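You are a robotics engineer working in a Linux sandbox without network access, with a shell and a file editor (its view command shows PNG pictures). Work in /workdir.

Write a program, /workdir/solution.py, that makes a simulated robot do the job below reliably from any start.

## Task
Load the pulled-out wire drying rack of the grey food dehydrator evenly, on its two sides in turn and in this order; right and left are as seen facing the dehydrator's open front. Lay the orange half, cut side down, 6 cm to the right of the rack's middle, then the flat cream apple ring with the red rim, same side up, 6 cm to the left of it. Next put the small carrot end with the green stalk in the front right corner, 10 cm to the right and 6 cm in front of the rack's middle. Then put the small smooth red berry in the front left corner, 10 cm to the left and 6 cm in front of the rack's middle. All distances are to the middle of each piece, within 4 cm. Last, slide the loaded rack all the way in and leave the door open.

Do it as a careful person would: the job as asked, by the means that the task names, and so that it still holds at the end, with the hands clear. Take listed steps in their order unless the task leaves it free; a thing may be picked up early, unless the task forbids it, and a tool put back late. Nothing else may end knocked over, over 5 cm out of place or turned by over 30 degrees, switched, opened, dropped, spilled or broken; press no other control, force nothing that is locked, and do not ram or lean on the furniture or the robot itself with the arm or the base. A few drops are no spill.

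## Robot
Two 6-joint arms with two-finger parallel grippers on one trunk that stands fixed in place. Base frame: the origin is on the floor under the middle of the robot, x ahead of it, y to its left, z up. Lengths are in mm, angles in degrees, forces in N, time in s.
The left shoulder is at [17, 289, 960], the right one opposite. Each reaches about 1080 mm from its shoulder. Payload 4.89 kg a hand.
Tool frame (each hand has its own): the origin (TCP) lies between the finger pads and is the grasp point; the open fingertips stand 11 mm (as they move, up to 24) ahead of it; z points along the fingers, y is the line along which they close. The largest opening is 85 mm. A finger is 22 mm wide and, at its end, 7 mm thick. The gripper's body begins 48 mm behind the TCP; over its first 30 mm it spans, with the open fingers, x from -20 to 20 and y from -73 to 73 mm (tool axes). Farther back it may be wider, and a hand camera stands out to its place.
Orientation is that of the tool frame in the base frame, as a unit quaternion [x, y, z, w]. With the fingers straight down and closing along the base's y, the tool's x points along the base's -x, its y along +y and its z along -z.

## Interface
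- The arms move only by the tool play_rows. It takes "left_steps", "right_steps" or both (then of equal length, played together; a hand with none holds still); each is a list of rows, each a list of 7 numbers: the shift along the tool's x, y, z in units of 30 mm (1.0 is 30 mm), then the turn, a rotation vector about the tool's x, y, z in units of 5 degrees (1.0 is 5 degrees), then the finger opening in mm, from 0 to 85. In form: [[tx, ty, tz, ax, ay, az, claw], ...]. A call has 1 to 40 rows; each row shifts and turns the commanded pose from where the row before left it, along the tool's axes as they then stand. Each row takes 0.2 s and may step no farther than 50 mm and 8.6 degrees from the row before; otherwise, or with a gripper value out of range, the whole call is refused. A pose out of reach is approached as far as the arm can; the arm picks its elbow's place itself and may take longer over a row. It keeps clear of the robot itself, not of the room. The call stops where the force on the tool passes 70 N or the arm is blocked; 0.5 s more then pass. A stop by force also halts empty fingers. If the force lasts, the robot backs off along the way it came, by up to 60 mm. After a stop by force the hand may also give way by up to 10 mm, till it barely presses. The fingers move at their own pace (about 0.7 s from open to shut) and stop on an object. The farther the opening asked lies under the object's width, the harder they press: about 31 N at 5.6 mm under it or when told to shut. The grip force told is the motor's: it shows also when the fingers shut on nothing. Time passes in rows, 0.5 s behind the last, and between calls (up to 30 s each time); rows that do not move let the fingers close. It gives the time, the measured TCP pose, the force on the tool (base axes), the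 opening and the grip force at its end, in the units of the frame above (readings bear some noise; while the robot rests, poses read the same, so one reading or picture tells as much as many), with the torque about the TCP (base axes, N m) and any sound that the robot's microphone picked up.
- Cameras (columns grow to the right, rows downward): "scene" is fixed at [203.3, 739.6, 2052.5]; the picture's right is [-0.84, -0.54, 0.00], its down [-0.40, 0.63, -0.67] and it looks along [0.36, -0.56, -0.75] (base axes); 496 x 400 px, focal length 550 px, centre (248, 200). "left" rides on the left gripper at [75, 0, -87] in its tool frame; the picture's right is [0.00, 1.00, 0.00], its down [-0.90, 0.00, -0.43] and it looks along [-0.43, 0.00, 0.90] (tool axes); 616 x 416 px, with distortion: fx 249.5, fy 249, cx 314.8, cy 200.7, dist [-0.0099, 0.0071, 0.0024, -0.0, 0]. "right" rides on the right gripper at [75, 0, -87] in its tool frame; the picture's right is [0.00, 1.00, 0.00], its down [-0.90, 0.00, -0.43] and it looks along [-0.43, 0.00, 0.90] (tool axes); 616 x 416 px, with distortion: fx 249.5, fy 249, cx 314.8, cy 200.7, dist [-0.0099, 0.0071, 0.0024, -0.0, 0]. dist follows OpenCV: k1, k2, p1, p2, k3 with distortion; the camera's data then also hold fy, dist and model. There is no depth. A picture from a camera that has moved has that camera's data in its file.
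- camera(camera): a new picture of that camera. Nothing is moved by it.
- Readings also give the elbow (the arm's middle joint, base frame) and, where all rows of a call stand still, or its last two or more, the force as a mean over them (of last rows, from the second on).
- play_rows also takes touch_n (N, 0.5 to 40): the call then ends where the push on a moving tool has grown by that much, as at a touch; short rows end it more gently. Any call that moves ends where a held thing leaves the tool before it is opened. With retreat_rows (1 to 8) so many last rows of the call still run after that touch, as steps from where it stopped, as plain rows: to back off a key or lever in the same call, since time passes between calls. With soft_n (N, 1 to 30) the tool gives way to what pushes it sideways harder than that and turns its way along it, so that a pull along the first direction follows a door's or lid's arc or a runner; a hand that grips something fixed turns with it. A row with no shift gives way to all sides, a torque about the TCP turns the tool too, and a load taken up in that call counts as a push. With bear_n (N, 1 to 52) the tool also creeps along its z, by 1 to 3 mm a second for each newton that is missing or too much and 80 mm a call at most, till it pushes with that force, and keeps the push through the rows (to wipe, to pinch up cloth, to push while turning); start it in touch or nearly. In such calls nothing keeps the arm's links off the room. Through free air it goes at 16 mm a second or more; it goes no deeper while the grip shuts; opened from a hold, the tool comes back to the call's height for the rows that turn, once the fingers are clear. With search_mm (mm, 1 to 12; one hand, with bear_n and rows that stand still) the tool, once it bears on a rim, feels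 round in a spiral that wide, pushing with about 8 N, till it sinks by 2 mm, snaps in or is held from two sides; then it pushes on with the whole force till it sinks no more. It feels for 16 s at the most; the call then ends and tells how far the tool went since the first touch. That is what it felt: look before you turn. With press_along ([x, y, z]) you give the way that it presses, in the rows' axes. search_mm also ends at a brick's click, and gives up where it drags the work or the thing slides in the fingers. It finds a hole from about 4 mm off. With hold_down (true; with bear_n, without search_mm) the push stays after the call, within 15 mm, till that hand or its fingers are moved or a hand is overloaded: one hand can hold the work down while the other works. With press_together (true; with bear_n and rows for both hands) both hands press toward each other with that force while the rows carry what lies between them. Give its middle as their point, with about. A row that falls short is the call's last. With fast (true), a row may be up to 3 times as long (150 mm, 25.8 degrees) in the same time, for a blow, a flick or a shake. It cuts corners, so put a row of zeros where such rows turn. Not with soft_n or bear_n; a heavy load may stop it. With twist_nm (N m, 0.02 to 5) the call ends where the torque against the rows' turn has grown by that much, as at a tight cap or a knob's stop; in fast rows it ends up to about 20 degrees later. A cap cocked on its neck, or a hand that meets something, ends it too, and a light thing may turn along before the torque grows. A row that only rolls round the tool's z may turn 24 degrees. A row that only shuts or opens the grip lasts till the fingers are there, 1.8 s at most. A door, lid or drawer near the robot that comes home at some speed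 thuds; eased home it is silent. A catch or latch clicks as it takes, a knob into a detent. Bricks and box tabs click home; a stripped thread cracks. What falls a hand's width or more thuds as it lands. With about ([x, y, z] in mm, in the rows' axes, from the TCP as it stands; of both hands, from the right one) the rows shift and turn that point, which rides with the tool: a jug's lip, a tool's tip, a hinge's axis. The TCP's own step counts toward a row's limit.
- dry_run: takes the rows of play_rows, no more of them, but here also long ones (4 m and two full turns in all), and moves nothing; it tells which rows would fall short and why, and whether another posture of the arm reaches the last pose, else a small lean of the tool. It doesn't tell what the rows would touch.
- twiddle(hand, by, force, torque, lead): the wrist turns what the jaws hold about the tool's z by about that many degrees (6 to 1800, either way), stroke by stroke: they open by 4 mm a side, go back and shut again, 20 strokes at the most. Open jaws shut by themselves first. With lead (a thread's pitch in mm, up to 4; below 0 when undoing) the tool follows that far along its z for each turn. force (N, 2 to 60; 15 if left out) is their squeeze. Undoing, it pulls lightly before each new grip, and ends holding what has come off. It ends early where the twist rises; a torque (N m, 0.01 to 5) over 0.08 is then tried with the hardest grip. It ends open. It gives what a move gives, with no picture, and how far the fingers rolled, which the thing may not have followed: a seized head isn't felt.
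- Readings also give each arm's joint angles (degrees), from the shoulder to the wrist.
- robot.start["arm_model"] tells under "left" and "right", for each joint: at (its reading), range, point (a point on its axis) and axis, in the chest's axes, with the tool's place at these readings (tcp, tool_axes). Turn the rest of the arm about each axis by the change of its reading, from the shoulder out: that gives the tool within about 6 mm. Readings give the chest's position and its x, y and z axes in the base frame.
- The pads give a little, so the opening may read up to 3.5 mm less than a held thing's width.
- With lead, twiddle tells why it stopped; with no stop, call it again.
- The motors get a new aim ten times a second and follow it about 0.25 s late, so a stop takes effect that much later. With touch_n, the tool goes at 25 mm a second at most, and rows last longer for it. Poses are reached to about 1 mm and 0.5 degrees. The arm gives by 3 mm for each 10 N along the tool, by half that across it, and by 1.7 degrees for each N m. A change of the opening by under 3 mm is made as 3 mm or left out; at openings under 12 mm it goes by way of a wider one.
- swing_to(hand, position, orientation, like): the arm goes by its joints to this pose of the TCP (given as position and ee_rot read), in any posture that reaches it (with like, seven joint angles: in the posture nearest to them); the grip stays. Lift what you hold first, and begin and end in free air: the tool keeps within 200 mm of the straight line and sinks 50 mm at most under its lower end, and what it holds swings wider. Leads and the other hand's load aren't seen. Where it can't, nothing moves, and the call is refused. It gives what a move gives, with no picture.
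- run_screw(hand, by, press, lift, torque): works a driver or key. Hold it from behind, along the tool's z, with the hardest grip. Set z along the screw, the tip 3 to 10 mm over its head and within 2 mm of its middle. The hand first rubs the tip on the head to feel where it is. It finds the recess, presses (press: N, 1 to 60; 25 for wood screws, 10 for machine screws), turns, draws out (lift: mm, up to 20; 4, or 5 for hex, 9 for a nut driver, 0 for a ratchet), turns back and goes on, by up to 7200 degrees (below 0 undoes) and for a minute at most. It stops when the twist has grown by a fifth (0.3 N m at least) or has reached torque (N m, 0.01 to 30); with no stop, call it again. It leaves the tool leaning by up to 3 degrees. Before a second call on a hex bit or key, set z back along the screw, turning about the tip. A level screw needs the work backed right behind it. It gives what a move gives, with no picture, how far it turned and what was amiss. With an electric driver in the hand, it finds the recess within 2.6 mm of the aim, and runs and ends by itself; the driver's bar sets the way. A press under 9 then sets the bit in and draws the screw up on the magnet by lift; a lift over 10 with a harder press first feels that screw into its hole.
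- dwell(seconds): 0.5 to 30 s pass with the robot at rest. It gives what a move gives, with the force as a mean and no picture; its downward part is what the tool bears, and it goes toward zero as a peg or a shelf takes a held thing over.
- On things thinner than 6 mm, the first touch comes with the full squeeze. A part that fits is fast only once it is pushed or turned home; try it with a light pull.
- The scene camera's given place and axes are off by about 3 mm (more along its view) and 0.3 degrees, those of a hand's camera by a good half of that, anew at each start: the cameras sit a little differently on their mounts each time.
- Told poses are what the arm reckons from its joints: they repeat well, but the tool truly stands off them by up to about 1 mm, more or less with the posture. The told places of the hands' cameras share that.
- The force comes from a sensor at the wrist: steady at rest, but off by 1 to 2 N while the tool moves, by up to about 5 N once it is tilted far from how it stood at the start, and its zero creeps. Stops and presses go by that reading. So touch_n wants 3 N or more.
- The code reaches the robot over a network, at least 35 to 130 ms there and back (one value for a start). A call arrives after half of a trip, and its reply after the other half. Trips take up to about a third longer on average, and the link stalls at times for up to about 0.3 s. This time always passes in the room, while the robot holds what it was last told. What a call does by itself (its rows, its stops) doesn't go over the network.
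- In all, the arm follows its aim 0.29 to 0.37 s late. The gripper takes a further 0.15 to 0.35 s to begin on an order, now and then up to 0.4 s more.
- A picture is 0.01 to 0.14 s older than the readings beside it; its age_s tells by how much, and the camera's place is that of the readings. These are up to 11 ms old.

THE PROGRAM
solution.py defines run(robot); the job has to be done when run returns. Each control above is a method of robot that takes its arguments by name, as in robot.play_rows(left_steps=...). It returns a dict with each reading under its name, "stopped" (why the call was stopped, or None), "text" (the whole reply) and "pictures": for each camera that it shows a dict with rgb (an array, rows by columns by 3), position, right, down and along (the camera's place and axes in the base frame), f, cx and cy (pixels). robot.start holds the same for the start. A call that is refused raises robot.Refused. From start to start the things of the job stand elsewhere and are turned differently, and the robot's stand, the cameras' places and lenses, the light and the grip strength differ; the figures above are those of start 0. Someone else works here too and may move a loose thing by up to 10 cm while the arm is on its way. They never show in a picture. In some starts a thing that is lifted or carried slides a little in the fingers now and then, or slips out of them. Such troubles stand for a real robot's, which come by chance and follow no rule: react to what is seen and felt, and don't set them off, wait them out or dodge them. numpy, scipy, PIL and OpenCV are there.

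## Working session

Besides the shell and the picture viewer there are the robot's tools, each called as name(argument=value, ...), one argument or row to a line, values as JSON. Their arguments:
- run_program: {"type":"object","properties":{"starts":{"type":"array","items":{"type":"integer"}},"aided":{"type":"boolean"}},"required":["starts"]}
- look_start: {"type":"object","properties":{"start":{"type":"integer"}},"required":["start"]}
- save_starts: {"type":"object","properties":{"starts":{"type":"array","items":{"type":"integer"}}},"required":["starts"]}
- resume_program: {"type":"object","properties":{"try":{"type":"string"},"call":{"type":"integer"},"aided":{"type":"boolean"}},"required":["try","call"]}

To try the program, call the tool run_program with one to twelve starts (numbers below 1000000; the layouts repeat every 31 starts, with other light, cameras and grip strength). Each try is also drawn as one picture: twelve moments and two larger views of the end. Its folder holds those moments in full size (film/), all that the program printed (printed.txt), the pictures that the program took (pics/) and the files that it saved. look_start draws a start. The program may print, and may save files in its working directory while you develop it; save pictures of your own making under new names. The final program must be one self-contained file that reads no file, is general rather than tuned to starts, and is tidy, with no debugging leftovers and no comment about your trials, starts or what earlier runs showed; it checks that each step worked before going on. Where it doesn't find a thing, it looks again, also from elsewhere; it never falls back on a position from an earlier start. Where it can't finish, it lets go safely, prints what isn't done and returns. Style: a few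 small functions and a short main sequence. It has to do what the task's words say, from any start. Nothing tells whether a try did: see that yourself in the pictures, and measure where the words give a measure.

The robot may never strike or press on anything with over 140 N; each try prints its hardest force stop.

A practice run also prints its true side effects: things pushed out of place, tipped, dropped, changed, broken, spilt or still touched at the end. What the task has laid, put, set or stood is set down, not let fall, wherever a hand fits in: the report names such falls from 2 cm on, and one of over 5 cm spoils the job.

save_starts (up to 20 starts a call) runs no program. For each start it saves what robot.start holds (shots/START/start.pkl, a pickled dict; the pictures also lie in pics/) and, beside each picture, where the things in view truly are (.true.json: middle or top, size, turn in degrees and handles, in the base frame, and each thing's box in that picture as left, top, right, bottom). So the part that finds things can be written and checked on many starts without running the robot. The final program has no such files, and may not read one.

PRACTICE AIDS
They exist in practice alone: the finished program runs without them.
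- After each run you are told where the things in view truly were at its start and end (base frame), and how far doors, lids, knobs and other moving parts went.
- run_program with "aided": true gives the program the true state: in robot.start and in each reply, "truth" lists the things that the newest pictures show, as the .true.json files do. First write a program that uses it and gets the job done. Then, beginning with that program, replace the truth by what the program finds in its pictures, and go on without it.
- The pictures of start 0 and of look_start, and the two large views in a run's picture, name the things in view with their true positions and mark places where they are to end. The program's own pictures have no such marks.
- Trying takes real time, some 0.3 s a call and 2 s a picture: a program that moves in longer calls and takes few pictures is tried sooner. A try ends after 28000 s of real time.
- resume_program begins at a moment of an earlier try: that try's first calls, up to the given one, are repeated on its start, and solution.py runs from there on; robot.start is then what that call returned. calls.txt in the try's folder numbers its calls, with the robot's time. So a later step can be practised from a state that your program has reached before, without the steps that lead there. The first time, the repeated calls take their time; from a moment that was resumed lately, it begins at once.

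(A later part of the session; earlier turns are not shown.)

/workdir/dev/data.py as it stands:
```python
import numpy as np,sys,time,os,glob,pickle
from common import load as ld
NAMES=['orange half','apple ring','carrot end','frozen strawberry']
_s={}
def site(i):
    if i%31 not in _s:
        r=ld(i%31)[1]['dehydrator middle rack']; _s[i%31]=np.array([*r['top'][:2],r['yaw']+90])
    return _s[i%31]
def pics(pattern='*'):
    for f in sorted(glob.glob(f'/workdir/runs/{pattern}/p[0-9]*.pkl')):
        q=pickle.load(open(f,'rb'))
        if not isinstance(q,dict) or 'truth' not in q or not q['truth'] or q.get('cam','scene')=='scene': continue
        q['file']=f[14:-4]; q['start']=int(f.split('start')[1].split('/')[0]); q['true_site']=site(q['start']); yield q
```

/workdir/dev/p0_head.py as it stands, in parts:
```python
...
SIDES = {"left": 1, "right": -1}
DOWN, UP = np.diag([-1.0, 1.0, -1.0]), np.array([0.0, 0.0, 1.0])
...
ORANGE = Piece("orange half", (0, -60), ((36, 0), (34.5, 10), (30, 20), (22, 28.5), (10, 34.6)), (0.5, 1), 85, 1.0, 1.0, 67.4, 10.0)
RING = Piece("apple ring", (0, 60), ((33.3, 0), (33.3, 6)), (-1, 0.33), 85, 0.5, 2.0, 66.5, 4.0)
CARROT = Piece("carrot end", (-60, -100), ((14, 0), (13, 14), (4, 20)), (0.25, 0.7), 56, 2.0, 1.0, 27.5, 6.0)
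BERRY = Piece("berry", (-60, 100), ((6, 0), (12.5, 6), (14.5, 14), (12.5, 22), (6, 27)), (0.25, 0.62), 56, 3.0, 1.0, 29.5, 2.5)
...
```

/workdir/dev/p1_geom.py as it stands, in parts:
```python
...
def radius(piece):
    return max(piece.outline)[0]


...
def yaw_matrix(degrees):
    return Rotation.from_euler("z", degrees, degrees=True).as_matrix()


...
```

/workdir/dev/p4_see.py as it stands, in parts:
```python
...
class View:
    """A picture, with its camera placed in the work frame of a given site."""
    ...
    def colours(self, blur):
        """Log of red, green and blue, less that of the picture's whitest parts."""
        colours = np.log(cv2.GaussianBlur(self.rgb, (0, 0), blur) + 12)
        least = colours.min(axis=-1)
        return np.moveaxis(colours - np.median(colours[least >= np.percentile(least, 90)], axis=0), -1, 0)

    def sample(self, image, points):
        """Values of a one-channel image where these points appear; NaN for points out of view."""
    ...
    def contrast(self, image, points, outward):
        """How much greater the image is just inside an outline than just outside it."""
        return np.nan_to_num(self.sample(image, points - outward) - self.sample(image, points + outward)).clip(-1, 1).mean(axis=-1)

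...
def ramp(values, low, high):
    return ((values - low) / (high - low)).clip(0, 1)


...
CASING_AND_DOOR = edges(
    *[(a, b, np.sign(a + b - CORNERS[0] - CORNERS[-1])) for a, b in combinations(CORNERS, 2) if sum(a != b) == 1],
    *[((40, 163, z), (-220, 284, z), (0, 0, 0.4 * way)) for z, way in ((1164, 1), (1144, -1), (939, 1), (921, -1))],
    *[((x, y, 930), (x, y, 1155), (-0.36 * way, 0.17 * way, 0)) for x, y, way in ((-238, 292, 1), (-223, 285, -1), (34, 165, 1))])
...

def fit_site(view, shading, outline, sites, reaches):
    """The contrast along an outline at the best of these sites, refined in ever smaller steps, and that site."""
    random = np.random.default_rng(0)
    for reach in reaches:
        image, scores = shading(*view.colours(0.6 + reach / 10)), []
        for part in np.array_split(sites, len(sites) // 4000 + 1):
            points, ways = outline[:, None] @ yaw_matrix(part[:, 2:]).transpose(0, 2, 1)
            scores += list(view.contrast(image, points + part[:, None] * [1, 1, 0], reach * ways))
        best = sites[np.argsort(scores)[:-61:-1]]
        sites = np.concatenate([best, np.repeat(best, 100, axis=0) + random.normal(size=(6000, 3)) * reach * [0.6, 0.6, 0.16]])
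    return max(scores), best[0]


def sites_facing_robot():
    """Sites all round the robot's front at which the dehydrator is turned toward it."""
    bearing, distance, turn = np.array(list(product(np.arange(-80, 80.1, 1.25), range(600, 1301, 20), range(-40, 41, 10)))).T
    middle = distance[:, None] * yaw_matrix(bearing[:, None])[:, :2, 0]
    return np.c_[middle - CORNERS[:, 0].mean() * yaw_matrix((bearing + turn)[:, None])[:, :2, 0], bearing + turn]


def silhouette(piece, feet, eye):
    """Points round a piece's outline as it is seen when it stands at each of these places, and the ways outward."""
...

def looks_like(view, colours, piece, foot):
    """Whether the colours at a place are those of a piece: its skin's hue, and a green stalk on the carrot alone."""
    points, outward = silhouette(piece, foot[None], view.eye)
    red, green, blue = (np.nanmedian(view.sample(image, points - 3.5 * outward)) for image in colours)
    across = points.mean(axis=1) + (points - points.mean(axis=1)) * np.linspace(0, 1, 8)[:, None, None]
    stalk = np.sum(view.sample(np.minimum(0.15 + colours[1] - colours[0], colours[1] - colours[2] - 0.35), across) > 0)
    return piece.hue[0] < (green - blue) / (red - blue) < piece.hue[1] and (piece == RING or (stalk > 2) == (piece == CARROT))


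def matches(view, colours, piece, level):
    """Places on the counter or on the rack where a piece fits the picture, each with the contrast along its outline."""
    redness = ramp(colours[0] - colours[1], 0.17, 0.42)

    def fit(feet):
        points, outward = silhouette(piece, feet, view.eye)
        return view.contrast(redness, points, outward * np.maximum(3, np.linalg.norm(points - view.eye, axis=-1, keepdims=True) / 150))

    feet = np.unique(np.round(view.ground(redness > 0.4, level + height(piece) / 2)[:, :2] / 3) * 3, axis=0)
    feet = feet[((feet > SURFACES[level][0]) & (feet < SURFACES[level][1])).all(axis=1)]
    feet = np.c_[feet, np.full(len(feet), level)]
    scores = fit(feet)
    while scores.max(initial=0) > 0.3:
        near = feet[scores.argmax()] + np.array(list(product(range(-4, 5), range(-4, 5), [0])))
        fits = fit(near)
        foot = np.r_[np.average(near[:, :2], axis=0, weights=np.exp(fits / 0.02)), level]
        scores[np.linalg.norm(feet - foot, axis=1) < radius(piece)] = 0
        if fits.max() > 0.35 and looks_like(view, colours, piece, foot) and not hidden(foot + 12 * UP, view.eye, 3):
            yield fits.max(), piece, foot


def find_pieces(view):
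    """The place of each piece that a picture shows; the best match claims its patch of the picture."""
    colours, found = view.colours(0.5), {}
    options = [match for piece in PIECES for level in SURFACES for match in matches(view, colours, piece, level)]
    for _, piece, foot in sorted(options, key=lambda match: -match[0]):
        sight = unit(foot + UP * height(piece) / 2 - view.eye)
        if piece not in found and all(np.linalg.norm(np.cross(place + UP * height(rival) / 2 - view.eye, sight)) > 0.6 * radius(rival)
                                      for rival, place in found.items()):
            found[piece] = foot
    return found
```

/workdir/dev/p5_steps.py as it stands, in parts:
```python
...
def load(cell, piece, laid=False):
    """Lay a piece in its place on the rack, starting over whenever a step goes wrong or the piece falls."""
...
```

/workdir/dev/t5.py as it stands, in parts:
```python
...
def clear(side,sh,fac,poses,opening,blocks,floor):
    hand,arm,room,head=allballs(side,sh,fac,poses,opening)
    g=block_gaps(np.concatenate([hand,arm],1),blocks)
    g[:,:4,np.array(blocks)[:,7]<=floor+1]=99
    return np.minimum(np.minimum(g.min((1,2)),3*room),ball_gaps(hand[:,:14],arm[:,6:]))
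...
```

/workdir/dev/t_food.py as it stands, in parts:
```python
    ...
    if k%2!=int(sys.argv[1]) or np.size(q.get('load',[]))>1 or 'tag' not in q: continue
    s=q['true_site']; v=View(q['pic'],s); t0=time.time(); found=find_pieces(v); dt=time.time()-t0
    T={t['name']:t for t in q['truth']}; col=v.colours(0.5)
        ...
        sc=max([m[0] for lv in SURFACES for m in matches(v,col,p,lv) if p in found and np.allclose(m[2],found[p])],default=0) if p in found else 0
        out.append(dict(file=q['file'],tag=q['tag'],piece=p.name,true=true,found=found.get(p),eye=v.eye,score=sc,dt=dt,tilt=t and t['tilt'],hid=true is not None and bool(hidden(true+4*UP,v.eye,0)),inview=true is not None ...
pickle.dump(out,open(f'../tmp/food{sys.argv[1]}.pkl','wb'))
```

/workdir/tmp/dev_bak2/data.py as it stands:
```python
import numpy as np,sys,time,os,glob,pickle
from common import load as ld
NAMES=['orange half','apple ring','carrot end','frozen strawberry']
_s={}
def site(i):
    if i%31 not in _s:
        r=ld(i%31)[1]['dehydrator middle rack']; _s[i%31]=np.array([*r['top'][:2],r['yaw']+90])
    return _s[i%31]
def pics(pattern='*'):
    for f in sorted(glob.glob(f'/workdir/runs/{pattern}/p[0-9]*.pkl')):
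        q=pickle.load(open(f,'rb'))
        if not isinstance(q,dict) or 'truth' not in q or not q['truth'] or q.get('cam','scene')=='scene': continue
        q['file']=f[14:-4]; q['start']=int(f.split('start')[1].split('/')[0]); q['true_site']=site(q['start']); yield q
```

View /workdir/tmp/a.png

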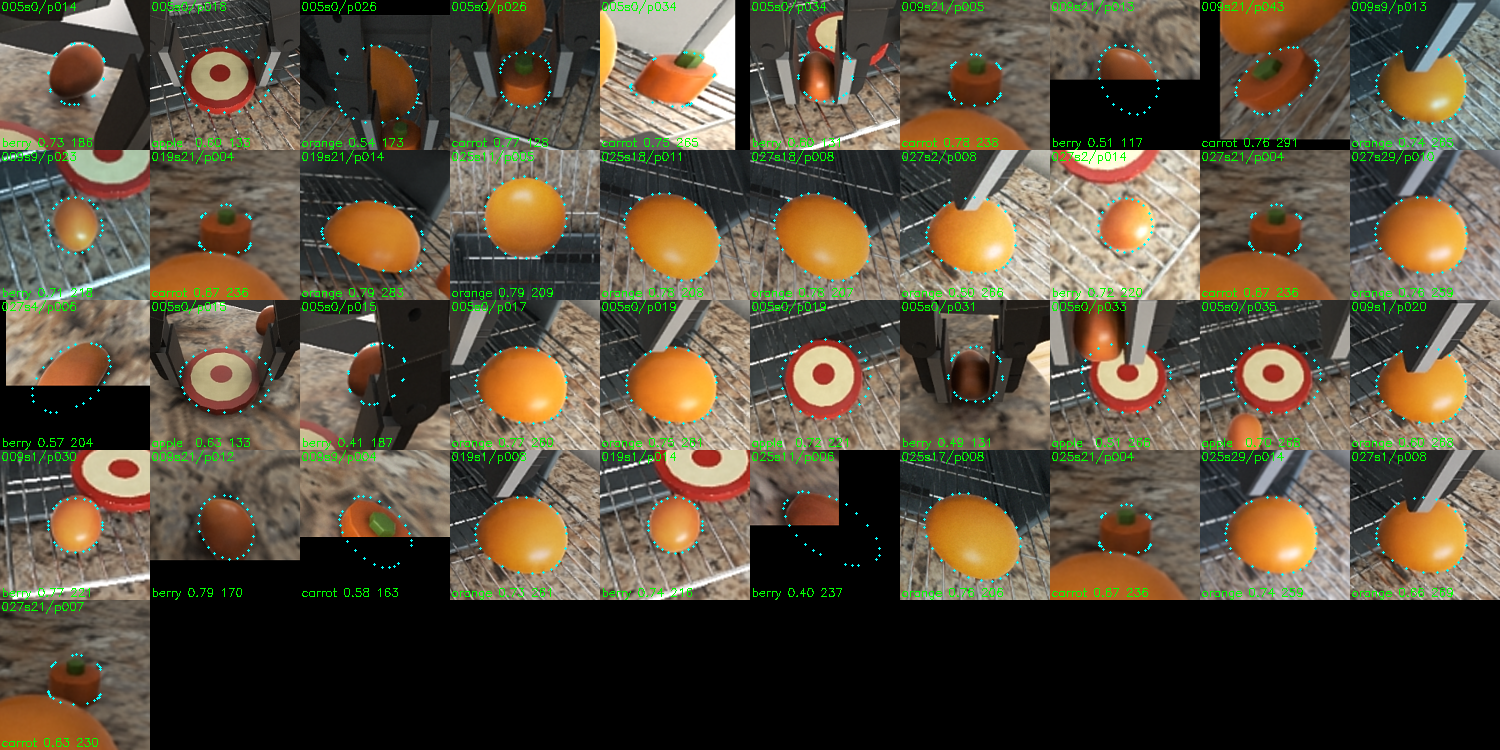

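View /workdir/tmp/b.png

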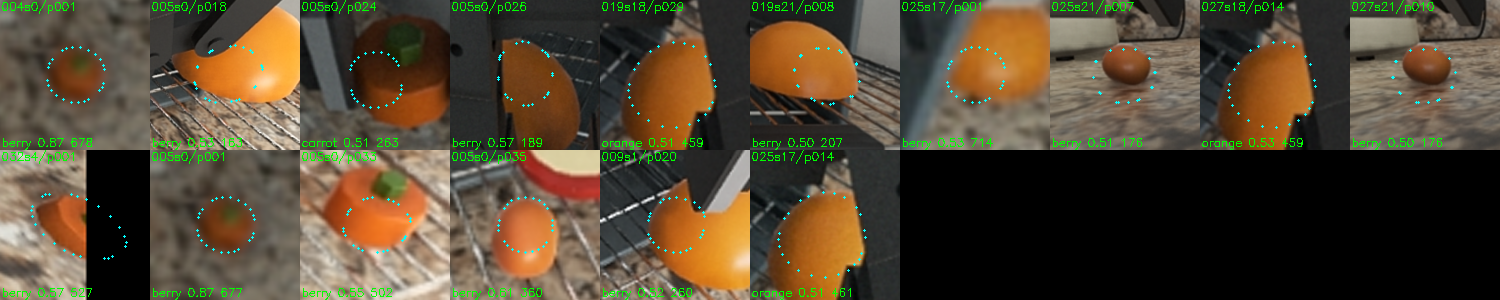

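View /workdir/tmp/c.png

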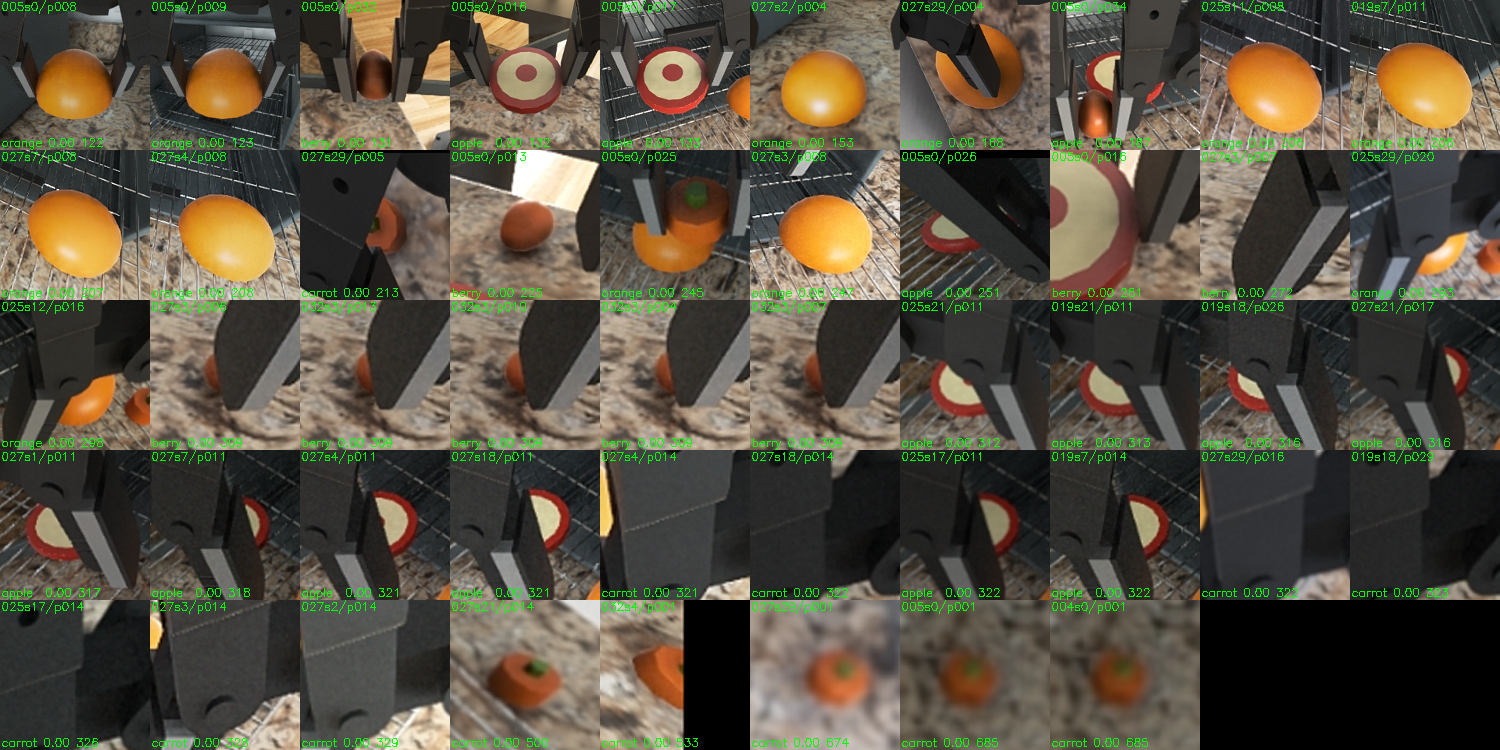

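```bash
cd /workdir/dev; python - <<'E'
s=open('p4_see.py').read()
a=s.index('def looks_like'); b=s.index('def matches')
s=s[:a]+'''def looks_like(view, colours, piece, foot):
    """Whether the colours at a place are those of a piece: the hue of its skin, and a green stalk or none."""
    points, outward = silhouette(piece, foot[None], view.eye)
    red, green, blue = (np.nanmedian(view.sample(image, points - 3.5 * outward)) for image in colours)
    within = points + (points.mean(axis=1) - points) * np.linspace(0.15, 1, 8)[:, None, None]
    greenness = view.sample(colours[1] - (colours[0] + colours[2]) / 2, within) - (green - (red + blue) / 2)
    stalk = np.nanpercentile(greenness, 97)
    LOG.append((piece.name,foot,stalk,(green - blue) / (red - blue)))
    return piece.hue[0] < (green - blue) / (red - blue) < piece.hue[1] and {CARROT: stalk > 0.16, BERRY: stalk < 0.12}.get(piece, True)


'''+s[b:]
s=s.replace("ramp(colours[0] - colours[1], 0.17, 0.42)","ramp(colours[0] - (colours[1] + colours[2]) / 2, 0.25, 0.55)")
s=s.replace("fits.max() > 0.35","fits.max() > 0.55").replace("> 0.6 * radius(rival)","> 0.9 * radius(rival)").replace("scores.max(initial=0) > 0.3","scores.max(initial=0) > 0.4")
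open('p4_see.py','w').write(s)
s=open('t_food.py').read()
s=s.replace("N=dict(","LOG=[]; N=dict(").replace("found=find_pieces(v);","LOG.clear(); found=find_pieces(v); log=list(LOG);")
s=s.replace("out.append(dict(","""tcp=(np.array(q['reading'][q['cam']+'_position'])-s*[1,1,0])@yaw_matrix(s[2]); ax=yaw_matrix(-s[2])@Rotation.from_quat(q['reading'][q['cam']+'_ee_rot']).as_matrix()[:,2]
        target=true is not None and any(w in q['tag'] for w in('reach_for','take','put')) and np.linalg.norm(np.cross(true-tcp,ax))<32 and np.linalg.norm(true-tcp)<140
        out.append(dict(target=target,log=[l[2:] for l in log if l[0]==p.name and true is not None and np.linalg.norm(l[1]+12*UP-true)<25],""")
open('t_food.py','w').write(s)
s=open('r_food.py').read()
s+='''
T=[r for r in R if r['target']]; print('targets',len(T),'lowest scores',np.sort([r['score'] for r in T])[:12].round(2).tolist())
for r in T:
    if r['found'] is None or np.hypot(*(r['found']-r['true'])[:2])>5 or r['score']<.7: print('  ',r['file'],r['tag'][:20],r['piece'],r['true'],r['found'],'%.2f'%r['score'],r['eye'],np.round(r['log'],2).tolist())
for n in ['orange half','apple ring','carrot end','berry']:
    for lo,hi in((0,300),(300,550),(550,2000)):
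        v=np.array([r['log'][0] for r in R if r['piece']==n and r['log'] and lo<np.linalg.norm(r['true']-r['eye'])<hi])
        if len(v): print(n,lo,len(v),'stalk',np.percentile(v[:,0],[0,5,50,95,100]).round(2).tolist(),'hue',np.percentile(v[:,1],[0,5,50,95,100]).round(2).tolist())
'''
open('r_food.py','w').write(s)
E
(OMP_NUM_THREADS=1 python t_food.py 0 2>&1 | tail -8 & OMP_NUM_THREADS=1 python t_food.py 1 2>&1 | tail -8; wait); python r_food.py | head -90
```

```text
492 pictures; time [0.1 0.4]
('apple ring', 0) 36 err [2.7 4.  4.6] radial 1.5 score 0.56 0.93 1.00
('apple ring', 1) 78 err [2.5 4.  4.8] radial 0.9 score 0.69 0.97 1.00
('apple ring', 2) 37 err [2.8 4.7 5.4] radial 0.1 score 0.58 0.65 0.95
('apple ring', 3) 19 err [2.2 5.4 5.8] radial -0.6 score 0.73 0.86 0.94
('apple ring', 4) 1 err [1.1 1.1 1.1] radial 0.7 score 0.82 0.82 0.82
('berry', 0) 26 err [1.9 3.8 4.6] radial -0.6 score 0.57 0.82 1.00
('berry', 1) 33 err [2.2 3.6 4.3] radial -1.2 score 0.57 0.86 0.99
('berry', 2) 23 err [ 3.3  7.6 11.3] radial -0.9 score 0.84 0.93 0.99
('berry', 3) 11 err [3.3 5.  5.7] radial -2.9 score 0.86 0.88 0.97
('berry', 4) 9 err [4.7 5.8 6.5] radial -2.1 score 0.98 0.98 1.00
('carrot end', 0) 30 err [1.8 3.  5.5] radial 0.2 score 0.58 0.98 1.00
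('carrot end', 1) 45 err [1.8 2.9 3.4] radial -0.2 score 0.78 1.00 1.00
('carrot end', 2) 54 err [2.2 5.3 7.1] radial -0.8 score 0.62 0.86 0.95
('carrot end', 3) 65 err [2.4 4.4 8.9] radial 0.1 score 0.75 0.88 0.95
('carrot end', 4) 23 err [2.3 4.1 8.7] radial 0.1 score 0.93 0.95 0.97
('orange half', 0) 40 err [2.2 4.1 4.8] radial -0.8 score 0.91 0.95 1.00
('orange half', 1) 102 err [2.3 3.8 4.5] radial -0.9 score 0.60 0.97 1.00
('orange half', 2) 53 err [2.5 4.7 5.1] radial -0.7 score 0.58 0.67 0.99
('orange half', 3) 47 err [2.4 4.5 6.8] radial -1.5 score 0.61 0.91 0.96
('orange half', 4) 20 err [4.  8.3 8.9] radial -2.0 score 0.73 0.90 0.96
BAD 10
005_start0/p026 down berry [-92. 313. 927.] [  10.4  -57.9 1026. ] 0.58 [-138.1 -130.3 1132.4]
019_start18/p029 look/put/load/run orange half [ -11.  -60. 1044.] [  45.7 -162.8  914. ] 0.59 [ -90.9  133.3 1256.8]
019_start21/p014 look/put/load/run carrot end [ -60.1  -99.7 1036. ] [ -53.2  101.1 1026. ] 0.88 [-226.9   69.7 1171.6]
027_start18/p014 look/put/load/run orange half [ -12.  -59. 1044.] [  43.7 -163.2  914. ] 0.61 [ -89.3  131.7 1257.1]
032_start4/p001 look/search/_run/run berry [-103.  595.  927.] [ -44.6 -253.9  914. ] 0.57 [-305.2   34.5 1283. ]
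005_start0/p035 placed berry [ -60.  100. 1039.] [ 17.6  72.6 914. ] 0.58 [-176.9  145.  1222.2]
025_start17/p014 look/put/load/run orange half [ -12.  -60. 1044.] [  42.5 -164.3  914. ] 0.59 [ -88.1  135.9 1256.4]
025_start17/p014 look/put/load/run carrot end [ -60. -102. 1036.] [ -19.5  -33.7 1026. ] 0.57 [ -88.1  135.9 1256.4]
027_start1/p014 look/put/load/run carrot end [ -60. -100. 1036.] [ -48.4  105.4 1026. ] 1.00 [-185.5  145.3 1211.7]
027_start2/p013 look/reach_for/take/load carrot end [ -61. -101. 1036.] [-18.4 551.3 914. ] 0.96 [ -60.3  603.6 1085. ]
MISS 76
targets 314 lowest scores [0.0, 0.0, 0.0, 0.0, 0.0, 0.0, 0.0, 0.0, 0.0, 0.0, 0.0, 0.0]
   009_start9/p019 look/take/load/run berry [-105.  323.  927.] None 0.00 [ -82.3  444.8 1109.6] [[0.12999999523162842, 0.3700000047683716]]
   009_start9/p023 look/put/load/run berry [ -60.  101. 1039.] None 0.00 [-175.3  141.5 1222. ] [[0.23000000417232513, 0.41999998688697815]]
   019_start21/p014 look/put/load/run berry [ -60.1   99.7 1039. ] None 0.00 [-226.9   69.7 1171.6] [[0.1599999964237213, 0.47999998927116394]]
   025_start17/p013 look/reach_for/take/ berry [-132.  495.  927.] None 0.00 [-178.   468.1 1090.6] [[0.12999999523162842, 0.47999998927116394]]
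   027_start2/p012 look/reach_for/take/ berry [-20. 555. 927.] None 0.00 [ -58.   601.  1138.8] [[0.14000000059604645, 0.4699999988079071]]
   027_start2/p014 look/put/load/run berry [ -61.   99. 1039.] None 0.00 [ -96.9  145.1 1251.6] [[0.14000000059604645, 0.5199999809265137]]
   027_start21/p020 look/put/load/run berry [ -60.8  100.4 1039. ] None 0.00 [-227.1   70.3 1172.1] [[0.12999999523162842, 0.49000000953674316]]
   027_start3/p014 look/put/load/run berry [ -60.  100. 1039.] None 0.00 [ -97.9  144.2 1251.9] [[0.12999999523162842, 0.4300000071525574]]
   009_start1/p030 look/put/load/run berry [ -61.  101. 1039.] None 0.00 [-211.1  126.3 1200.2] [[0.15000000596046448, 0.5600000023841858]]
   009_start21/p026 look/put/load/run berry [ -63.6  108.9 1037. ] None 0.00 [-224.8   98.8 1186.3] [[0.1599999964237213, 0.5099999904632568]]
   009_start9/p020 look/take/load/run berry [-105.  323.  927.] None 0.00 [ -84.4  431.2 1056.6] [[0.12999999523162842, 0.38999998569488525]]
   019_start7/p015 look/reach_for/take/ berry [-49. 243. 927.] None 0.00 [   2.3  379.5 1086.9] [[0.12999999523162842, 0.38999998569488525]]
   019_start7/p017 look/put/load/run berry [ -61.   99. 1039.] None 0.00 [-204.2  100.  1200.5] [[0.14000000059604645, 0.5699999928474426]]
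   025_start21/p014 look/put/load/run berry [ -60.8  100.4 1039. ] None 0.00 [-225.5   69.1 1173.6] [[0.12999999523162842, 0.5]]
   027_start1/p014 look/put/load/run berry [ -53.  110. 1038.] None 0.00 [-185.5  145.3 1211.7] [[0.20000000298023224, 0.5]]
   027_start2/p013 look/reach_for/take/ berry [-20. 555. 927.] None 0.00 [ -60.3  603.6 1085. ] [[0.1599999964237213, 0.46000000834465027]]
orange half 0 158 stalk [0.01, 0.1, 0.21, 0.37, 0.44] hue [0.43, 0.56, 0.62, 0.7, 0.75]
orange half 300 73 stalk [0.11, 0.14, 0.19, 0.33, 0.36] hue [0.45, 0.53, 0.61, 0.65, 0.68]
orange half 550 36 stalk [0.11, 0.21, 0.28, 0.33, 0.34] hue [0.5, 0.52, 0.58, 0.6, 0.62]
apple ring 0 121 stalk [0.31, 0.42, 0.5, 0.56, 0.58] hue [-0.16, -0.08, 0.04, 0.13, 0.17]
apple ring 300 50 stalk [0.24, 0.33, 0.49, 0.54, 0.56] hue [-0.07, -0.04, 0.15, 0.22, 0.31]
apple ring 550 21 stalk [0.17, 0.23, 0.28, 0.42, 0.43] hue [0.15, 0.18, 0.34, 0.38, 0.38]
carrot end 0 94 stalk [0.23, 0.39, 0.49, 0.54, 0.62] hue [0.07, 0.42, 0.49, 0.54, 0.64]
carrot end 300 104 stalk [0.08, 0.26, 0.38, 0.48, 0.54] hue [0.4, 0.44, 0.5, 0.59, 0.65]
carrot end 550 29 stalk [0.12, 0.16, 0.31, 0.36, 0.43] hue [0.45, 0.46, 0.5, 0.54, 0.59]
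berry 0 81 stalk [-0.01, 0.01, 0.08, 0.16, 0.23] hue [0.3, 0.38, 0.45, 0.53, 0.59]
berry 300 50 stalk [0.0, 0.01, 0.07, 0.17, 0.25] hue [0.09, 0.35, 0.44, 0.49, 0.52]
berry 550 50 stalk [-0.03, 0.01, 0.05, 0.1, 0.13] hue [0.35, 0.4, 0.47, 0.55, 0.56]
```

```bash
cd /workdir/dev; python - <<'E'
s=open('p4_see.py').read()
a=s.index('def looks_like'); b=s.index('def matches')
s=s[:a]+'''def looks_like(view, colours, piece, foot):
    """Whether the colours at a place are those of a piece: the hue of its skin, and a green stalk or none."""
    points, outward = silhouette(piece, foot[None], view.eye)
    skin = np.array([np.nanmedian(view.sample(image, points - 3.5 * outward)) for image in colours])
    hue = (skin[1] - skin[2]) / (skin[0] - skin[2])
    red, green, blue = colours - skin[:, None, None]
    within = points + (points.mean(axis=1) - points) * np.linspace(0.15, 1, 8)[:, None, None]
    stalk = np.nanpercentile(view.sample(np.minimum(green - (red + blue) / 2, -red), within), 97)
    LOG.append((piece.name,foot,stalk,hue))
    return piece.hue[0] < hue < piece.hue[1] and {CARROT: stalk > 0.12, BERRY: stalk < 0.08}.get(piece, True)


'''+s[b:]
s=s.replace("fits.max() > 0.55","fits.max() > 0.68")
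open('p4_see.py','w').write(s)
E
sed -i 's/(-1, 0.33)/(-1, 0.42)/' p0_head.py
(OMP_NUM_THREADS=1 python t_food.py 0 2>&1 | tail -8 & OMP_NUM_THREADS=1 python t_food.py 1 2>&1 | tail -8; wait); python r_food.py | tail -n +21 | head -90
```

```text
('orange half', 4) 20 err [4.  8.3 8.9] radial -2.0 score 0.73 0.90 0.96
BAD 0
MISS 89
targets 314 lowest scores [0.0, 0.0, 0.0, 0.0, 0.0, 0.0, 0.0, 0.0, 0.0, 0.81, 0.82, 0.83]
   009_start9/p019 look/take/load/run berry [-105.  323.  927.] None 0.00 [ -82.3  444.8 1109.6] [[0.12999999523162842, 0.3700000047683716]]
   019_start7/p016 look/reach_for/take/ berry [-49. 243. 927.] None 0.00 [  -6.3  357.7 1037.8] [[0.09000000357627869, 0.3700000047683716]]
   025_start29/p019 look/reach_for/take/ berry [-29. 611. 927.] None 0.00 [ -70.2  575.4 1090.9] [[0.07999999821186066, 0.3799999952316284]]
   027_start3/p014 look/put/load/run berry [ -60.  100. 1039.] None 0.00 [ -97.9  144.2 1251.9] [[0.09000000357627869, 0.4300000071525574]]
   027_start7/p012 look/reach_for/take/ berry [-49. 243. 927.] None 0.00 [  13.1  373.  1087.8] [[0.10000000149011612, 0.41999998688697815]]
   009_start5/p019 look/take/load/run berry [-124.  500.  927.] None 0.00 [-189.8  462.7 1133.2] [[0.09000000357627869, 0.41999998688697815]]
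   009_start9/p020 look/take/load/run berry [-105.  323.  927.] None 0.00 [ -84.4  431.2 1056.6] [[0.12999999523162842, 0.38999998569488525]]
   019_start7/p015 look/reach_for/take/ berry [-49. 243. 927.] None 0.00 [   2.3  379.5 1086.9] [[0.11999999731779099, 0.38999998569488525]]
   027_start7/p013 look/reach_for/take/ berry [-49. 243. 927.] None 0.00 [   3.8  354.1 1036.5] [[0.09000000357627869, 0.38999998569488525]]
orange half 0 154 stalk [-0.07, -0.04, 0.01, 0.08, 0.15] hue [0.43, 0.56, 0.62, 0.7, 0.75]
orange half 300 68 stalk [-0.04, -0.03, 0.04, 0.11, 0.16] hue [0.45, 0.55, 0.62, 0.66, 0.68]
orange half 550 36 stalk [-0.04, -0.04, 0.01, 0.17, 0.18] hue [0.5, 0.52, 0.58, 0.6, 0.62]
apple ring 0 118 stalk [-0.01, 0.0, 0.04, 0.07, 0.09] hue [-0.16, -0.08, 0.04, 0.13, 0.17]
apple ring 300 43 stalk [-0.06, -0.04, 0.01, 0.05, 0.38] hue [0.02, 0.03, 0.16, 0.21, 0.25]
apple ring 550 13 stalk [-0.05, -0.04, -0.01, 0.08, 0.14] hue [0.15, 0.17, 0.3, 0.35, 0.35]
carrot end 0 88 stalk [0.22, 0.3, 0.5, 0.54, 0.56] hue [0.38, 0.42, 0.49, 0.54, 0.64]
carrot end 300 102 stalk [0.1, 0.27, 0.37, 0.48, 0.54] hue [0.4, 0.44, 0.5, 0.59, 0.65]
carrot end 550 29 stalk [0.09, 0.12, 0.27, 0.34, 0.41] hue [0.45, 0.46, 0.5, 0.54, 0.59]
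berry 0 77 stalk [-0.03, -0.02, 0.02, 0.1, 0.13] hue [0.36, 0.39, 0.45, 0.53, 0.59]
berry 300 47 stalk [-0.02, -0.02, 0.02, 0.07, 0.07] hue [0.34, 0.37, 0.45, 0.49, 0.52]
berry 550 34 stalk [-0.03, -0.01, 0.02, 0.07, 0.08] hue [0.35, 0.4, 0.45, 0.54, 0.56]
```

```bash
cd /workdir/dev; python - <<'E'
s=open('p4_see.py').read()
s=s.replace("""    red, green, blue = colours - skin[:, None, None]
""","""    red, green, blue = colours
""").replace("np.minimum(green - (red + blue) / 2, -red)","np.minimum(green - (red + blue) / 2, skin[0] - red)")
open('p4_see.py','w').write(s)
E
(OMP_NUM_THREADS=1 python t_food.py 0 2>&1 | tail -8 & OMP_NUM_THREADS=1 python t_food.py 1 2>&1 | tail -8; wait); python r_food.py | tail -n +22 | head -90;  python v_case.py miss ../tmp/c.png; python - <<'E'
import pickle,numpy as np
np.set_printoptions(suppress=True,precision=1,linewidth=200)
R=sum([pickle.load(open(f'/workdir/tmp/food{k}.pkl','rb')) for k in (0,1)],[])
for r in R:
    if r['target'] and r['eye'][2]-r['true'][2]<75: print(r['file'],r['piece'],r['true'],r['found'],'%.2f'%r['score'],r['eye'])
E
```

```text
BAD 0
MISS 78
targets 314 lowest scores [0.8100000023841858, 0.8199999928474426, 0.8299999833106995, 0.8299999833106995, 0.8299999833106995, 0.8399999737739563, 0.8600000143051147, 0.8600000143051147, 0.8700000047683716, 0.8700000047683716, 0.8999999761581421, 0.9100000262260437]
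orange half 0 154 stalk [-0.03, -0.01, 0.09, 0.17, 0.2] hue [0.43, 0.56, 0.62, 0.7, 0.75]
orange half 300 68 stalk [-0.02, 0.01, 0.12, 0.2, 0.27] hue [0.45, 0.55, 0.62, 0.66, 0.68]
orange half 550 36 stalk [-0.03, -0.03, 0.03, 0.23, 0.26] hue [0.5, 0.52, 0.58, 0.6, 0.62]
apple ring 0 118 stalk [-0.27, -0.23, -0.2, -0.14, -0.11] hue [-0.16, -0.08, 0.04, 0.13, 0.17]
apple ring 300 43 stalk [-0.23, -0.22, -0.18, -0.08, -0.02] hue [0.02, 0.03, 0.16, 0.21, 0.25]
apple ring 550 13 stalk [-0.16, -0.16, -0.08, 0.02, 0.05] hue [0.15, 0.17, 0.3, 0.35, 0.35]
carrot end 0 88 stalk [0.26, 0.31, 0.47, 0.54, 0.57] hue [0.38, 0.42, 0.49, 0.54, 0.64]
carrot end 300 102 stalk [0.07, 0.25, 0.39, 0.48, 0.5] hue [0.4, 0.44, 0.5, 0.59, 0.65]
carrot end 550 29 stalk [0.11, 0.15, 0.27, 0.36, 0.37] hue [0.45, 0.46, 0.5, 0.54, 0.59]
berry 0 77 stalk [-0.09, -0.05, -0.01, 0.03, 0.04] hue [0.36, 0.39, 0.45, 0.53, 0.59]
berry 300 47 stalk [-0.09, -0.07, -0.03, 0.04, 0.08] hue [0.34, 0.37, 0.45, 0.49, 0.52]
berry 550 34 stalk [-0.07, -0.06, -0.01, 0.05, 0.05] hue [0.35, 0.4, 0.45, 0.54, 0.56]
78
009_start9/p005 orange half [ -35. -162.  932.] [ -37.3 -162.4  914. ] 1.00 [ -83.9 -294.5 1005.1]
019_start18/p019 orange half [ 197. -255.  932.] [ 199.9 -253.4  914. ] 1.00 [  66.8 -277.2 1006.6]
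019_start21/p006 apple ring [-79.2 380.4 917. ] [-76.2 379.2 914. ] 0.97 [-262.8  445.5  989.1]
019_start21/p008 apple ring [  -9.9   60.8 1029. ] [  -8.6   60.7 1026. ] 0.96 [-206.8   58.1 1100.7]
019_start7/p004 orange half [ 207. -260.  932.] [ 202.6 -259.9  914. ] 1.00 [  73.8 -283.6 1005.2]
025_start21/p007 apple ring [-79.2 380.4 917. ] [-77.1 379.2 914. ] 0.96 [-219.2  430.8  957.7]
027_start21/p010 apple ring [-79.2 380.4 917. ] [-77.3 379.2 914. ] 0.96 [-219.9  430.3  958. ]
027_start7/p004 orange half [ 207. -260.  932.] [ 202.9 -260.   914. ] 0.99 [  68.  -283.6  994.1]
032_start3/p012 apple ring [-58. 538. 917.] [-54.2 536.7 914. ] 0.96 [-208.8  536.9  957. ]
032_start4/p009 apple ring [ 41. 515. 917.] [ 41.9 510.7 914. ] 0.97 [-102.2  538.4  982.9]
032_start4/p011 apple ring [ 42. 514. 917.] [ 43.6 510.2 914. ] 0.96 [-149.9  546.4  989.4]
009_start5/p005 orange half [ 221. -260.  932.] [ 218.1 -261.   914. ] 0.97 [  78.9 -284.4  993.3]
019_start21/p007 apple ring [-79.2 380.4 917. ] [-77.2 379.2 914. ] 0.96 [-220.1  430.1  956.5]
025_start21/p006 apple ring [-79.2 380.4 917. ] [-76.5 379.2 914. ] 0.96 [-262.5  446.2  988.9]
025_start21/p008 apple ring [ -10.6   60.1 1029. ] [  -9.    60.1 1026. ] 0.97 [-207.3   59.9 1100.1]
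027_start21/p009 apple ring [-79.2 380.4 917. ] [-76.1 379.1 914. ] 0.96 [-262.3  445.8  988.3]
032_start3/p009 apple ring [-58. 539. 917.] [-58.7 536.9 914. ] 0.87 [-202.1  550.8  983.1]
032_start3/p011 apple ring [-58. 538. 917.] [-54.4 536.2 914. ] 0.91 [-253.3  536.3  988.5]
```

```bash
cd /workdir/dev; cat > t_hand.py <<'E'
from data import *
exec(''.join(open(f'/workdir/dev/{n}.py').read() for n in ['p0_head','p1_geom','p2_cell','p4_see']))
np.set_printoptions(suppress=True,precision=0,linewidth=200)
S=sites_facing_robot()
def both(name,pic,true):
    v=View(pic); sc,s=fit_site(v,slate,CASING_AND_DOOR,S,(20,14,10,7,5,4))
    far=S[np.linalg.norm((S-true)[:,:2],axis=1)>200]; sc2,s2=fit_site(v,slate,CASING_AND_DOOR,far,(20,12,7,4))
    print(name,s-true,'%.2f other %.2f'%(sc,sc2),View(pic,true).eye,flush=True)
if sys.argv[1]=='0':
    for q in pics('02[57]*'):
        if 'find_deh' in q.get('tag','') or 'search' in q.get('tag','') and q['start'] in(1,2,3): both(q['file'],q['pic'],q['true_site'])
else:
    for i in range(0,10):
        for c in SIDES: both(f'{i} {c}',ld(i)[0]['pictures'][c],site(i))
E
(OMP_NUM_THREADS=1 python t_hand.py 0 > ../tmp/o0.txt 2>&1 & OMP_NUM_THREADS=1 python t_hand.py 1 > ../tmp/o1.txt 2>&1; wait); cat ../tmp/o0.txt ../tmp/o1.txt
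```

```text
025_start11/p001 [-1. -5.  0.] 0.46 other 0.08 [-307.   -1. 1395.]
025_start12/p001 [ 1. -6.  1.] 0.42 other 0.10 [-308.   -2. 1395.]
025_start17/p001 [ 5. -8.  1.] 0.32 other 0.13 [-238.   -0. 1443.]
025_start18/p001 [ 3. -4.  1.] 0.44 other 0.09 [-309.   -0. 1395.]
025_start21/p001 [-3. -7.  1.] 0.34 other 0.12 [-241.    1. 1443.]
025_start29/p001 [ 1. -6.  0.] 0.31 other 0.14 [-240.   -2. 1443.]
027_start1/p001 [ 2. -2.  1.] 0.45 other 0.07 [-307.    2. 1394.]
027_start1/p002 [ 9. -5.  1.] 0.15 other 0.08 [-189. -269. 1331.]
027_start18/p001 [ 4. -4.  1.] 0.44 other 0.09 [-308.   -1. 1396.]
027_start2/p001 [-1. -1.  0.] 0.39 other 0.13 [-241.    2. 1442.]
027_start2/p002 [ 0. -1.  1.] 0.19 other 0.10 [-190. -270. 1330.]
027_start21/p001 [-3. -7.  1.] 0.34 other 0.12 [-241.    1. 1443.]
027_start29/p001 [ 1. -5.  1.] 0.33 other 0.15 [-239.   -1. 1444.]
027_start3/p001 [ 2. -6.  1.] 0.44 other 0.12 [-308.    1. 1395.]
027_start3/p002 [ 2. -6.  1.] 0.17 other 0.11 [-189. -269. 1331.]
027_start4/p001 [ 2. -5.  1.] 0.38 other 0.14 [-232.  -60. 1442.]
027_start7/p001 [ 1. -7.  1.] 0.36 other 0.15 [-233.  -62. 1442.]
0 left [7. 4. 3.] 0.23 other 0.12 [-376.  144. 1320.]
0 right [ 2. -1.  0.] 0.23 other 0.09 [-473. -177. 1385.]
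1 left [  0. -10.  -0.] 0.14 other 0.12 [-478.  210. 1375.]
1 right [ 4. -2.  0.] 0.16 other 0.07 [-324. -210. 1328.]
2 left [  2. -11.  -1.] 0.13 other 0.12 [-395.  221. 1356.]
2 right [1. 0. 0.] 0.17 other 0.09 [-333. -203. 1342.]
3 left [ 6. -1.  1.] 0.13 other 0.12 [-459.  217. 1369.]
3 right [ 1. -6.  1.] 0.23 other 0.11 [-481.  -88. 1388.]
4 left [ 7. -4.  2.] 0.16 other 0.11 [-418.  193. 1406.]
4 right [-1. -6.  0.] 0.18 other 0.07 [-326. -105. 1319.]
5 left [-1. -7. -1.] 0.14 other 0.12 [-388.  215. 1326.]
5 right [-251. -932.  -27.] 0.10 other 0.10 [-478. -642. 1303.]
6 left [3. 3. 2.] 0.12 other 0.12 [-465.  235. 1359.]
6 right [ 0. -7.  0.] 0.21 other 0.08 [-395. -108. 1355.]
7 left [ 5. -3.  2.] 0.20 other 0.10 [-407.  165. 1385.]
7 right [-2. -5.  1.] 0.19 other 0.11 [-368. -201. 1382.]
8 left [-1. -7. -0.] 0.15 other 0.12 [-369.  223. 1320.]
8 right [  0. -13.   0.] 0.21 other 0.09 [-391. -104. 1357.]
9 left [-2.  1.  3.] 0.15 other 0.11 [-567.  142. 1381.]
9 right [-3. -4. -0.] 0.16 other 0.08 [-474. -152. 1313.]
```

```bash
cd /workdir/dev; python - <<'E'
s=open('p4_see.py').read()
a=s.index('def fit_site'); b=s.index('def sites_facing_robot')
s=s[:a]+'''def fit_site(views, shading, outline, sites, reaches):
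    """The contrast along an outline at the best of these sites, refined in ever smaller steps, and that site."""
    random = np.random.default_rng(0)
    for reach in reaches:
        images, scores = [shading(*view.colours(0.6 + reach / 10)) for view in views], []
        for part in np.array_split(sites, len(sites) // 4000 + 1):
            points, ways = outline[:, None] @ yaw_matrix(part[:, 2:]).transpose(0, 2, 1)
            points += part[:, None] * [1, 1, 0]
            scores += list(sum(view.contrast(image, points, reach * ways) for view, image in zip(views, images)))
        best = sites[np.argsort(scores)[:-61:-1]]
        sites = np.concatenate([best, np.repeat(best, 100, axis=0) + random.normal(size=(6000, 3)) * reach * [0.6, 0.6, 0.16]])
    return max(scores), best[0]


'''+s[b:]
open('p4_see.py','w').write(s)
E
cat > t_site.py <<'E'
from data import *
exec(''.join(open(f'/workdir/dev/{n}.py').read() for n in ['p0_head','p1_geom','p2_cell','p4_see']))
np.set_printoptions(suppress=True,precision=1,linewidth=200)
S=sites_facing_robot()
for i in sorted(map(int,os.listdir('../shots')))[int(sys.argv[1])::2]:
    V=[View(p) for p in ld(i)[0]['pictures'].values()]; true=site(i)
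    t=time.time(); sc,s=fit_site(V,slate,CASING_AND_DOOR,S,(20,14,10,7,5,4)); t=time.time()-t
    far=S[np.linalg.norm((S-true)[:,:2],axis=1)>200]; sc2,s2=fit_site(V,slate,CASING_AND_DOOR,far,(20,12,7,4))
    print(i,*(s-true).round(1),round(sc,2),round(sc2*(np.linalg.norm((s2-true)[:2])>50),2),round(t,1),flush=True)
E
(OMP_NUM_THREADS=1 timeout 570 python t_site.py 0 > ../tmp/o0.txt 2>&1 & OMP_NUM_THREADS=1 timeout 570 python t_site.py 1 > ../tmp/o1.txt 2>&1; wait); python - <<'E'
import numpy as np
np.set_printoptions(suppress=True,precision=2,linewidth=200)
R=np.r_[np.loadtxt('/workdir/tmp/o0.txt'),np.loadtxt('/workdir/tmp/o1.txt')]; print(len(R)); print(np.percentile(R[:,1:],[0,5,50,95,100],axis=0)); print(R[np.argsort(R[:,4])[:6]])
E
```

```text
111
[[ -5.9  -11.9   -0.3    0.31   0.12   3.5 ]
 [ -2.6   -8.2   -0.05   0.36   0.13   3.6 ]
 [  2.3   -3.6    0.6    0.51   0.16   3.9 ]
 [  7.05   2.45   1.5    0.66   0.23   4.3 ]
 [ 10.     7.9    2.     0.71   0.3    4.8 ]]
[[113.     5.3   -8.5    1.1    0.31   0.12   3.7 ]
 [ 18.     6.2   -3.6    0.6    0.33   0.17   3.8 ]
 [106.     8.8   -8.6    0.6    0.34   0.13   3.6 ]
 [ 43.     6.9   -8.3    1.9    0.35   0.15   3.7 ]
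 [111.    -1.4   -1.2    1.     0.36   0.2    3.6 ]
 [120.     2.6   -4.3    0.2    0.36   0.16   4.  ]]
```

```bash
cd /workdir/runs; for d in 027_start* 025_start*; do echo $d; grep -h "slide_\|travelled" $d/log.txt | tail -5 | cut -c1-170 | sed -n 2,3p; done; grep -h -i "rack" 027_start2/printed.txt | head; ls 027_start2
```

```text
027_start1
027_start18
 280.8 cpu  28 play run/slide_ l [  38.    -0.7 1036.4   -0.4    0.1   59.6] F [-1.0, 0.6, -0.3] grip 0.0 0.0 17.0 stopped in row 26 (left hand): TOUCH
 284.1 cpu  28 play slide_in/move l [-175.5   -0.4 1084.     0.1    0.2   60.5] F [0.4, 0.9, -0.4] grip 0.0 0.0 20.6 
027_start2
 259.8 cpu  28 play run/slide_ r [  38.1   -0.4 1035.9   -0.5   -0.1   60.1] F [0.1, 2.8, -3.7] grip 0.0 0.0 34.2 stopped in row 25 (right hand): TOUCH
 263.1 cpu  28 play slide_in/move r [-175.2   -1.5 1085.3    0.    -0.2   60. ] F [1.6, 2.5, -3.8] grip 0.0 0.0 33.6 
027_start21
 353.3 cpu  37 play run/slide_ r [  38.2   -0.3 1035.8    0.1   -0.2   60.1] F [0.7, 0.5, 0.7] grip 0.0 0.0 33.8 stopped in row 22 (right hand): TOUCH
 356.6 cpu  37 play slide_in/move r [-175.8   -0.  1085.8   -0.4    0.5   60.1] F [3.0, -1.6, 0.6] grip 0.0 0.0 34.0 
027_start29
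 290.9 cpu  30 play run/slide_ l [  38.    -0.4 1036.    -0.2   -0.    59.8] F [-4.3, 2.2, 1.1] grip 0.0 0.0 20.9 stopped in row 26 (left hand): TOUCH
 294.3 cpu  30 play slide_in/move l [-175.6   -0.4 1084.4   -0.2   -0.    59.8] F [-0.5, 1.6, -0.9] grip 0.0 0.0 24.1 
027_start3
 254.0 cpu  27 play run/slide_ r [  38.     0.5 1036.     0.3   -0.    60.2] F [-0.2, 0.3, 0.5] grip 0.0 0.0 31.8 stopped in row 24 (right hand): TOUCH
 257.3 cpu  27 play slide_in/move r [-175.2    0.7 1086.1   -0.1   -0.2   59.7] F [1.3, 0.3, -0.5] grip 0.0 0.0 33.3 
027_start4
 252.5 cpu  25 play run/slide_ r [  37.8    0.1 1036.3   -0.1   -0.1   59.7] F [0.2, -0.3, 0.3] grip 0.0 0.0 22.0 stopped in row 21 (right hand): TOUCH
 255.8 cpu  25 play slide_in/move r [-176.1    0.4 1084.7    0.     0.    60.2] F [2.1, -0.7, 1.0] grip 0.0 0.0 20.9 
027_start7
 253.5 cpu  26 play run/slide_ r [  37.9   -0.1 1037.6    0.    -0.2   60. ] F [-2.0, -0.1, -3.1] grip 0.0 0.0 23.9 stopped in row 26 (right hand): TOUCH
 256.9 cpu  26 play slide_in/move r [-175.8    0.  1086.4   -0.1   -0.2   60.1] F [-0.1, -0.2, -2.0] grip 0.0 0.0 24.7 
025_start11
 264.2 cpu   8 play run/slide_ l [  38.1   -0.6 1036.3   -0.2   -0.1   60.2] F [-1.0, -1.4, 2.0] grip 0.0 0.0 26.2 stopped in row 24 (left hand): TOUCH
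 267.6 cpu   8 play slide_in/move l [-175.6    0.1 1084.7   -0.2   -0.1   60.2] F [1.0, -1.3, 1.5] grip 0.0 0.0 29.0 
025_start12
 300.1 cpu  10 play run/slide_ l [  37.9   -0.3 1035.8    0.1    0.4   60. ] F [-1.6, 0.0, 1.3] grip 0.0 0.0 27.9 stopped in row 24 (left hand): TOUCH
 303.4 cpu  10 play slide_in/move l [-175.3    0.9 1085.6   -0.2   -0.1   59.9] F [-1.4, -0.1, 1.0] grip 0.0 0.0 30.4 
025_start17
 282.3 cpu   9 play run/slide_ l [  37.4   -0.5 1036.1    0.1    0.1   60.1] F [0.2, 1.5, -2.3] grip 0.0 0.0 21.1 stopped in row 22 (left hand): TOUCH
 285.7 cpu   9 play slide_in/move l [-175.7    0.7 1086.     0.     0.    60.2] F [1.9, 1.0, -3.3] grip 0.0 0.0 22.5 
025_start18
025_start21
 255.2 cpu   9 play run/slide_ r [  38.3   -0.3 1036.    -0.     0.3   59.9] F [0.8, 0.3, 0.4] grip 0.0 0.0 33.8 stopped in row 22 (right hand): TOUCH
 258.5 cpu   9 play slide_in/move r [-175.4   -0.1 1084.4    0.    -0.1   60.3] F [2.0, -1.6, 0.3] grip 0.0 0.0 33.0 
025_start29
 331.8 cpu  13 play run/slide_ l [  38.2   -0.2 1036.     0.1   -0.2   59.9] F [-1.3, 1.2, 0.0] grip 0.0 0.0 20.4 stopped in row 25 (left hand): TOUCH
 335.2 cpu  13 play slide_in/move l [-175.6   -0.3 1085.6    0.1   -0.2   59.9] F [-0.1, 1.2, -0.6] grip 0.0 0.0 25.0 
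calls.txt
film
film.png
log.txt
p001.pkl
p002.pkl
p003.pkl
p004.pkl
p005.pkl
p006.pkl
p007.pkl
p008.pkl
p009.pkl
p010.pkl
p011.pkl
p012.pkl
p013.pkl
p014.pkl
p015.pkl
p016.pkl
pics
printed.txt
solution.py
```

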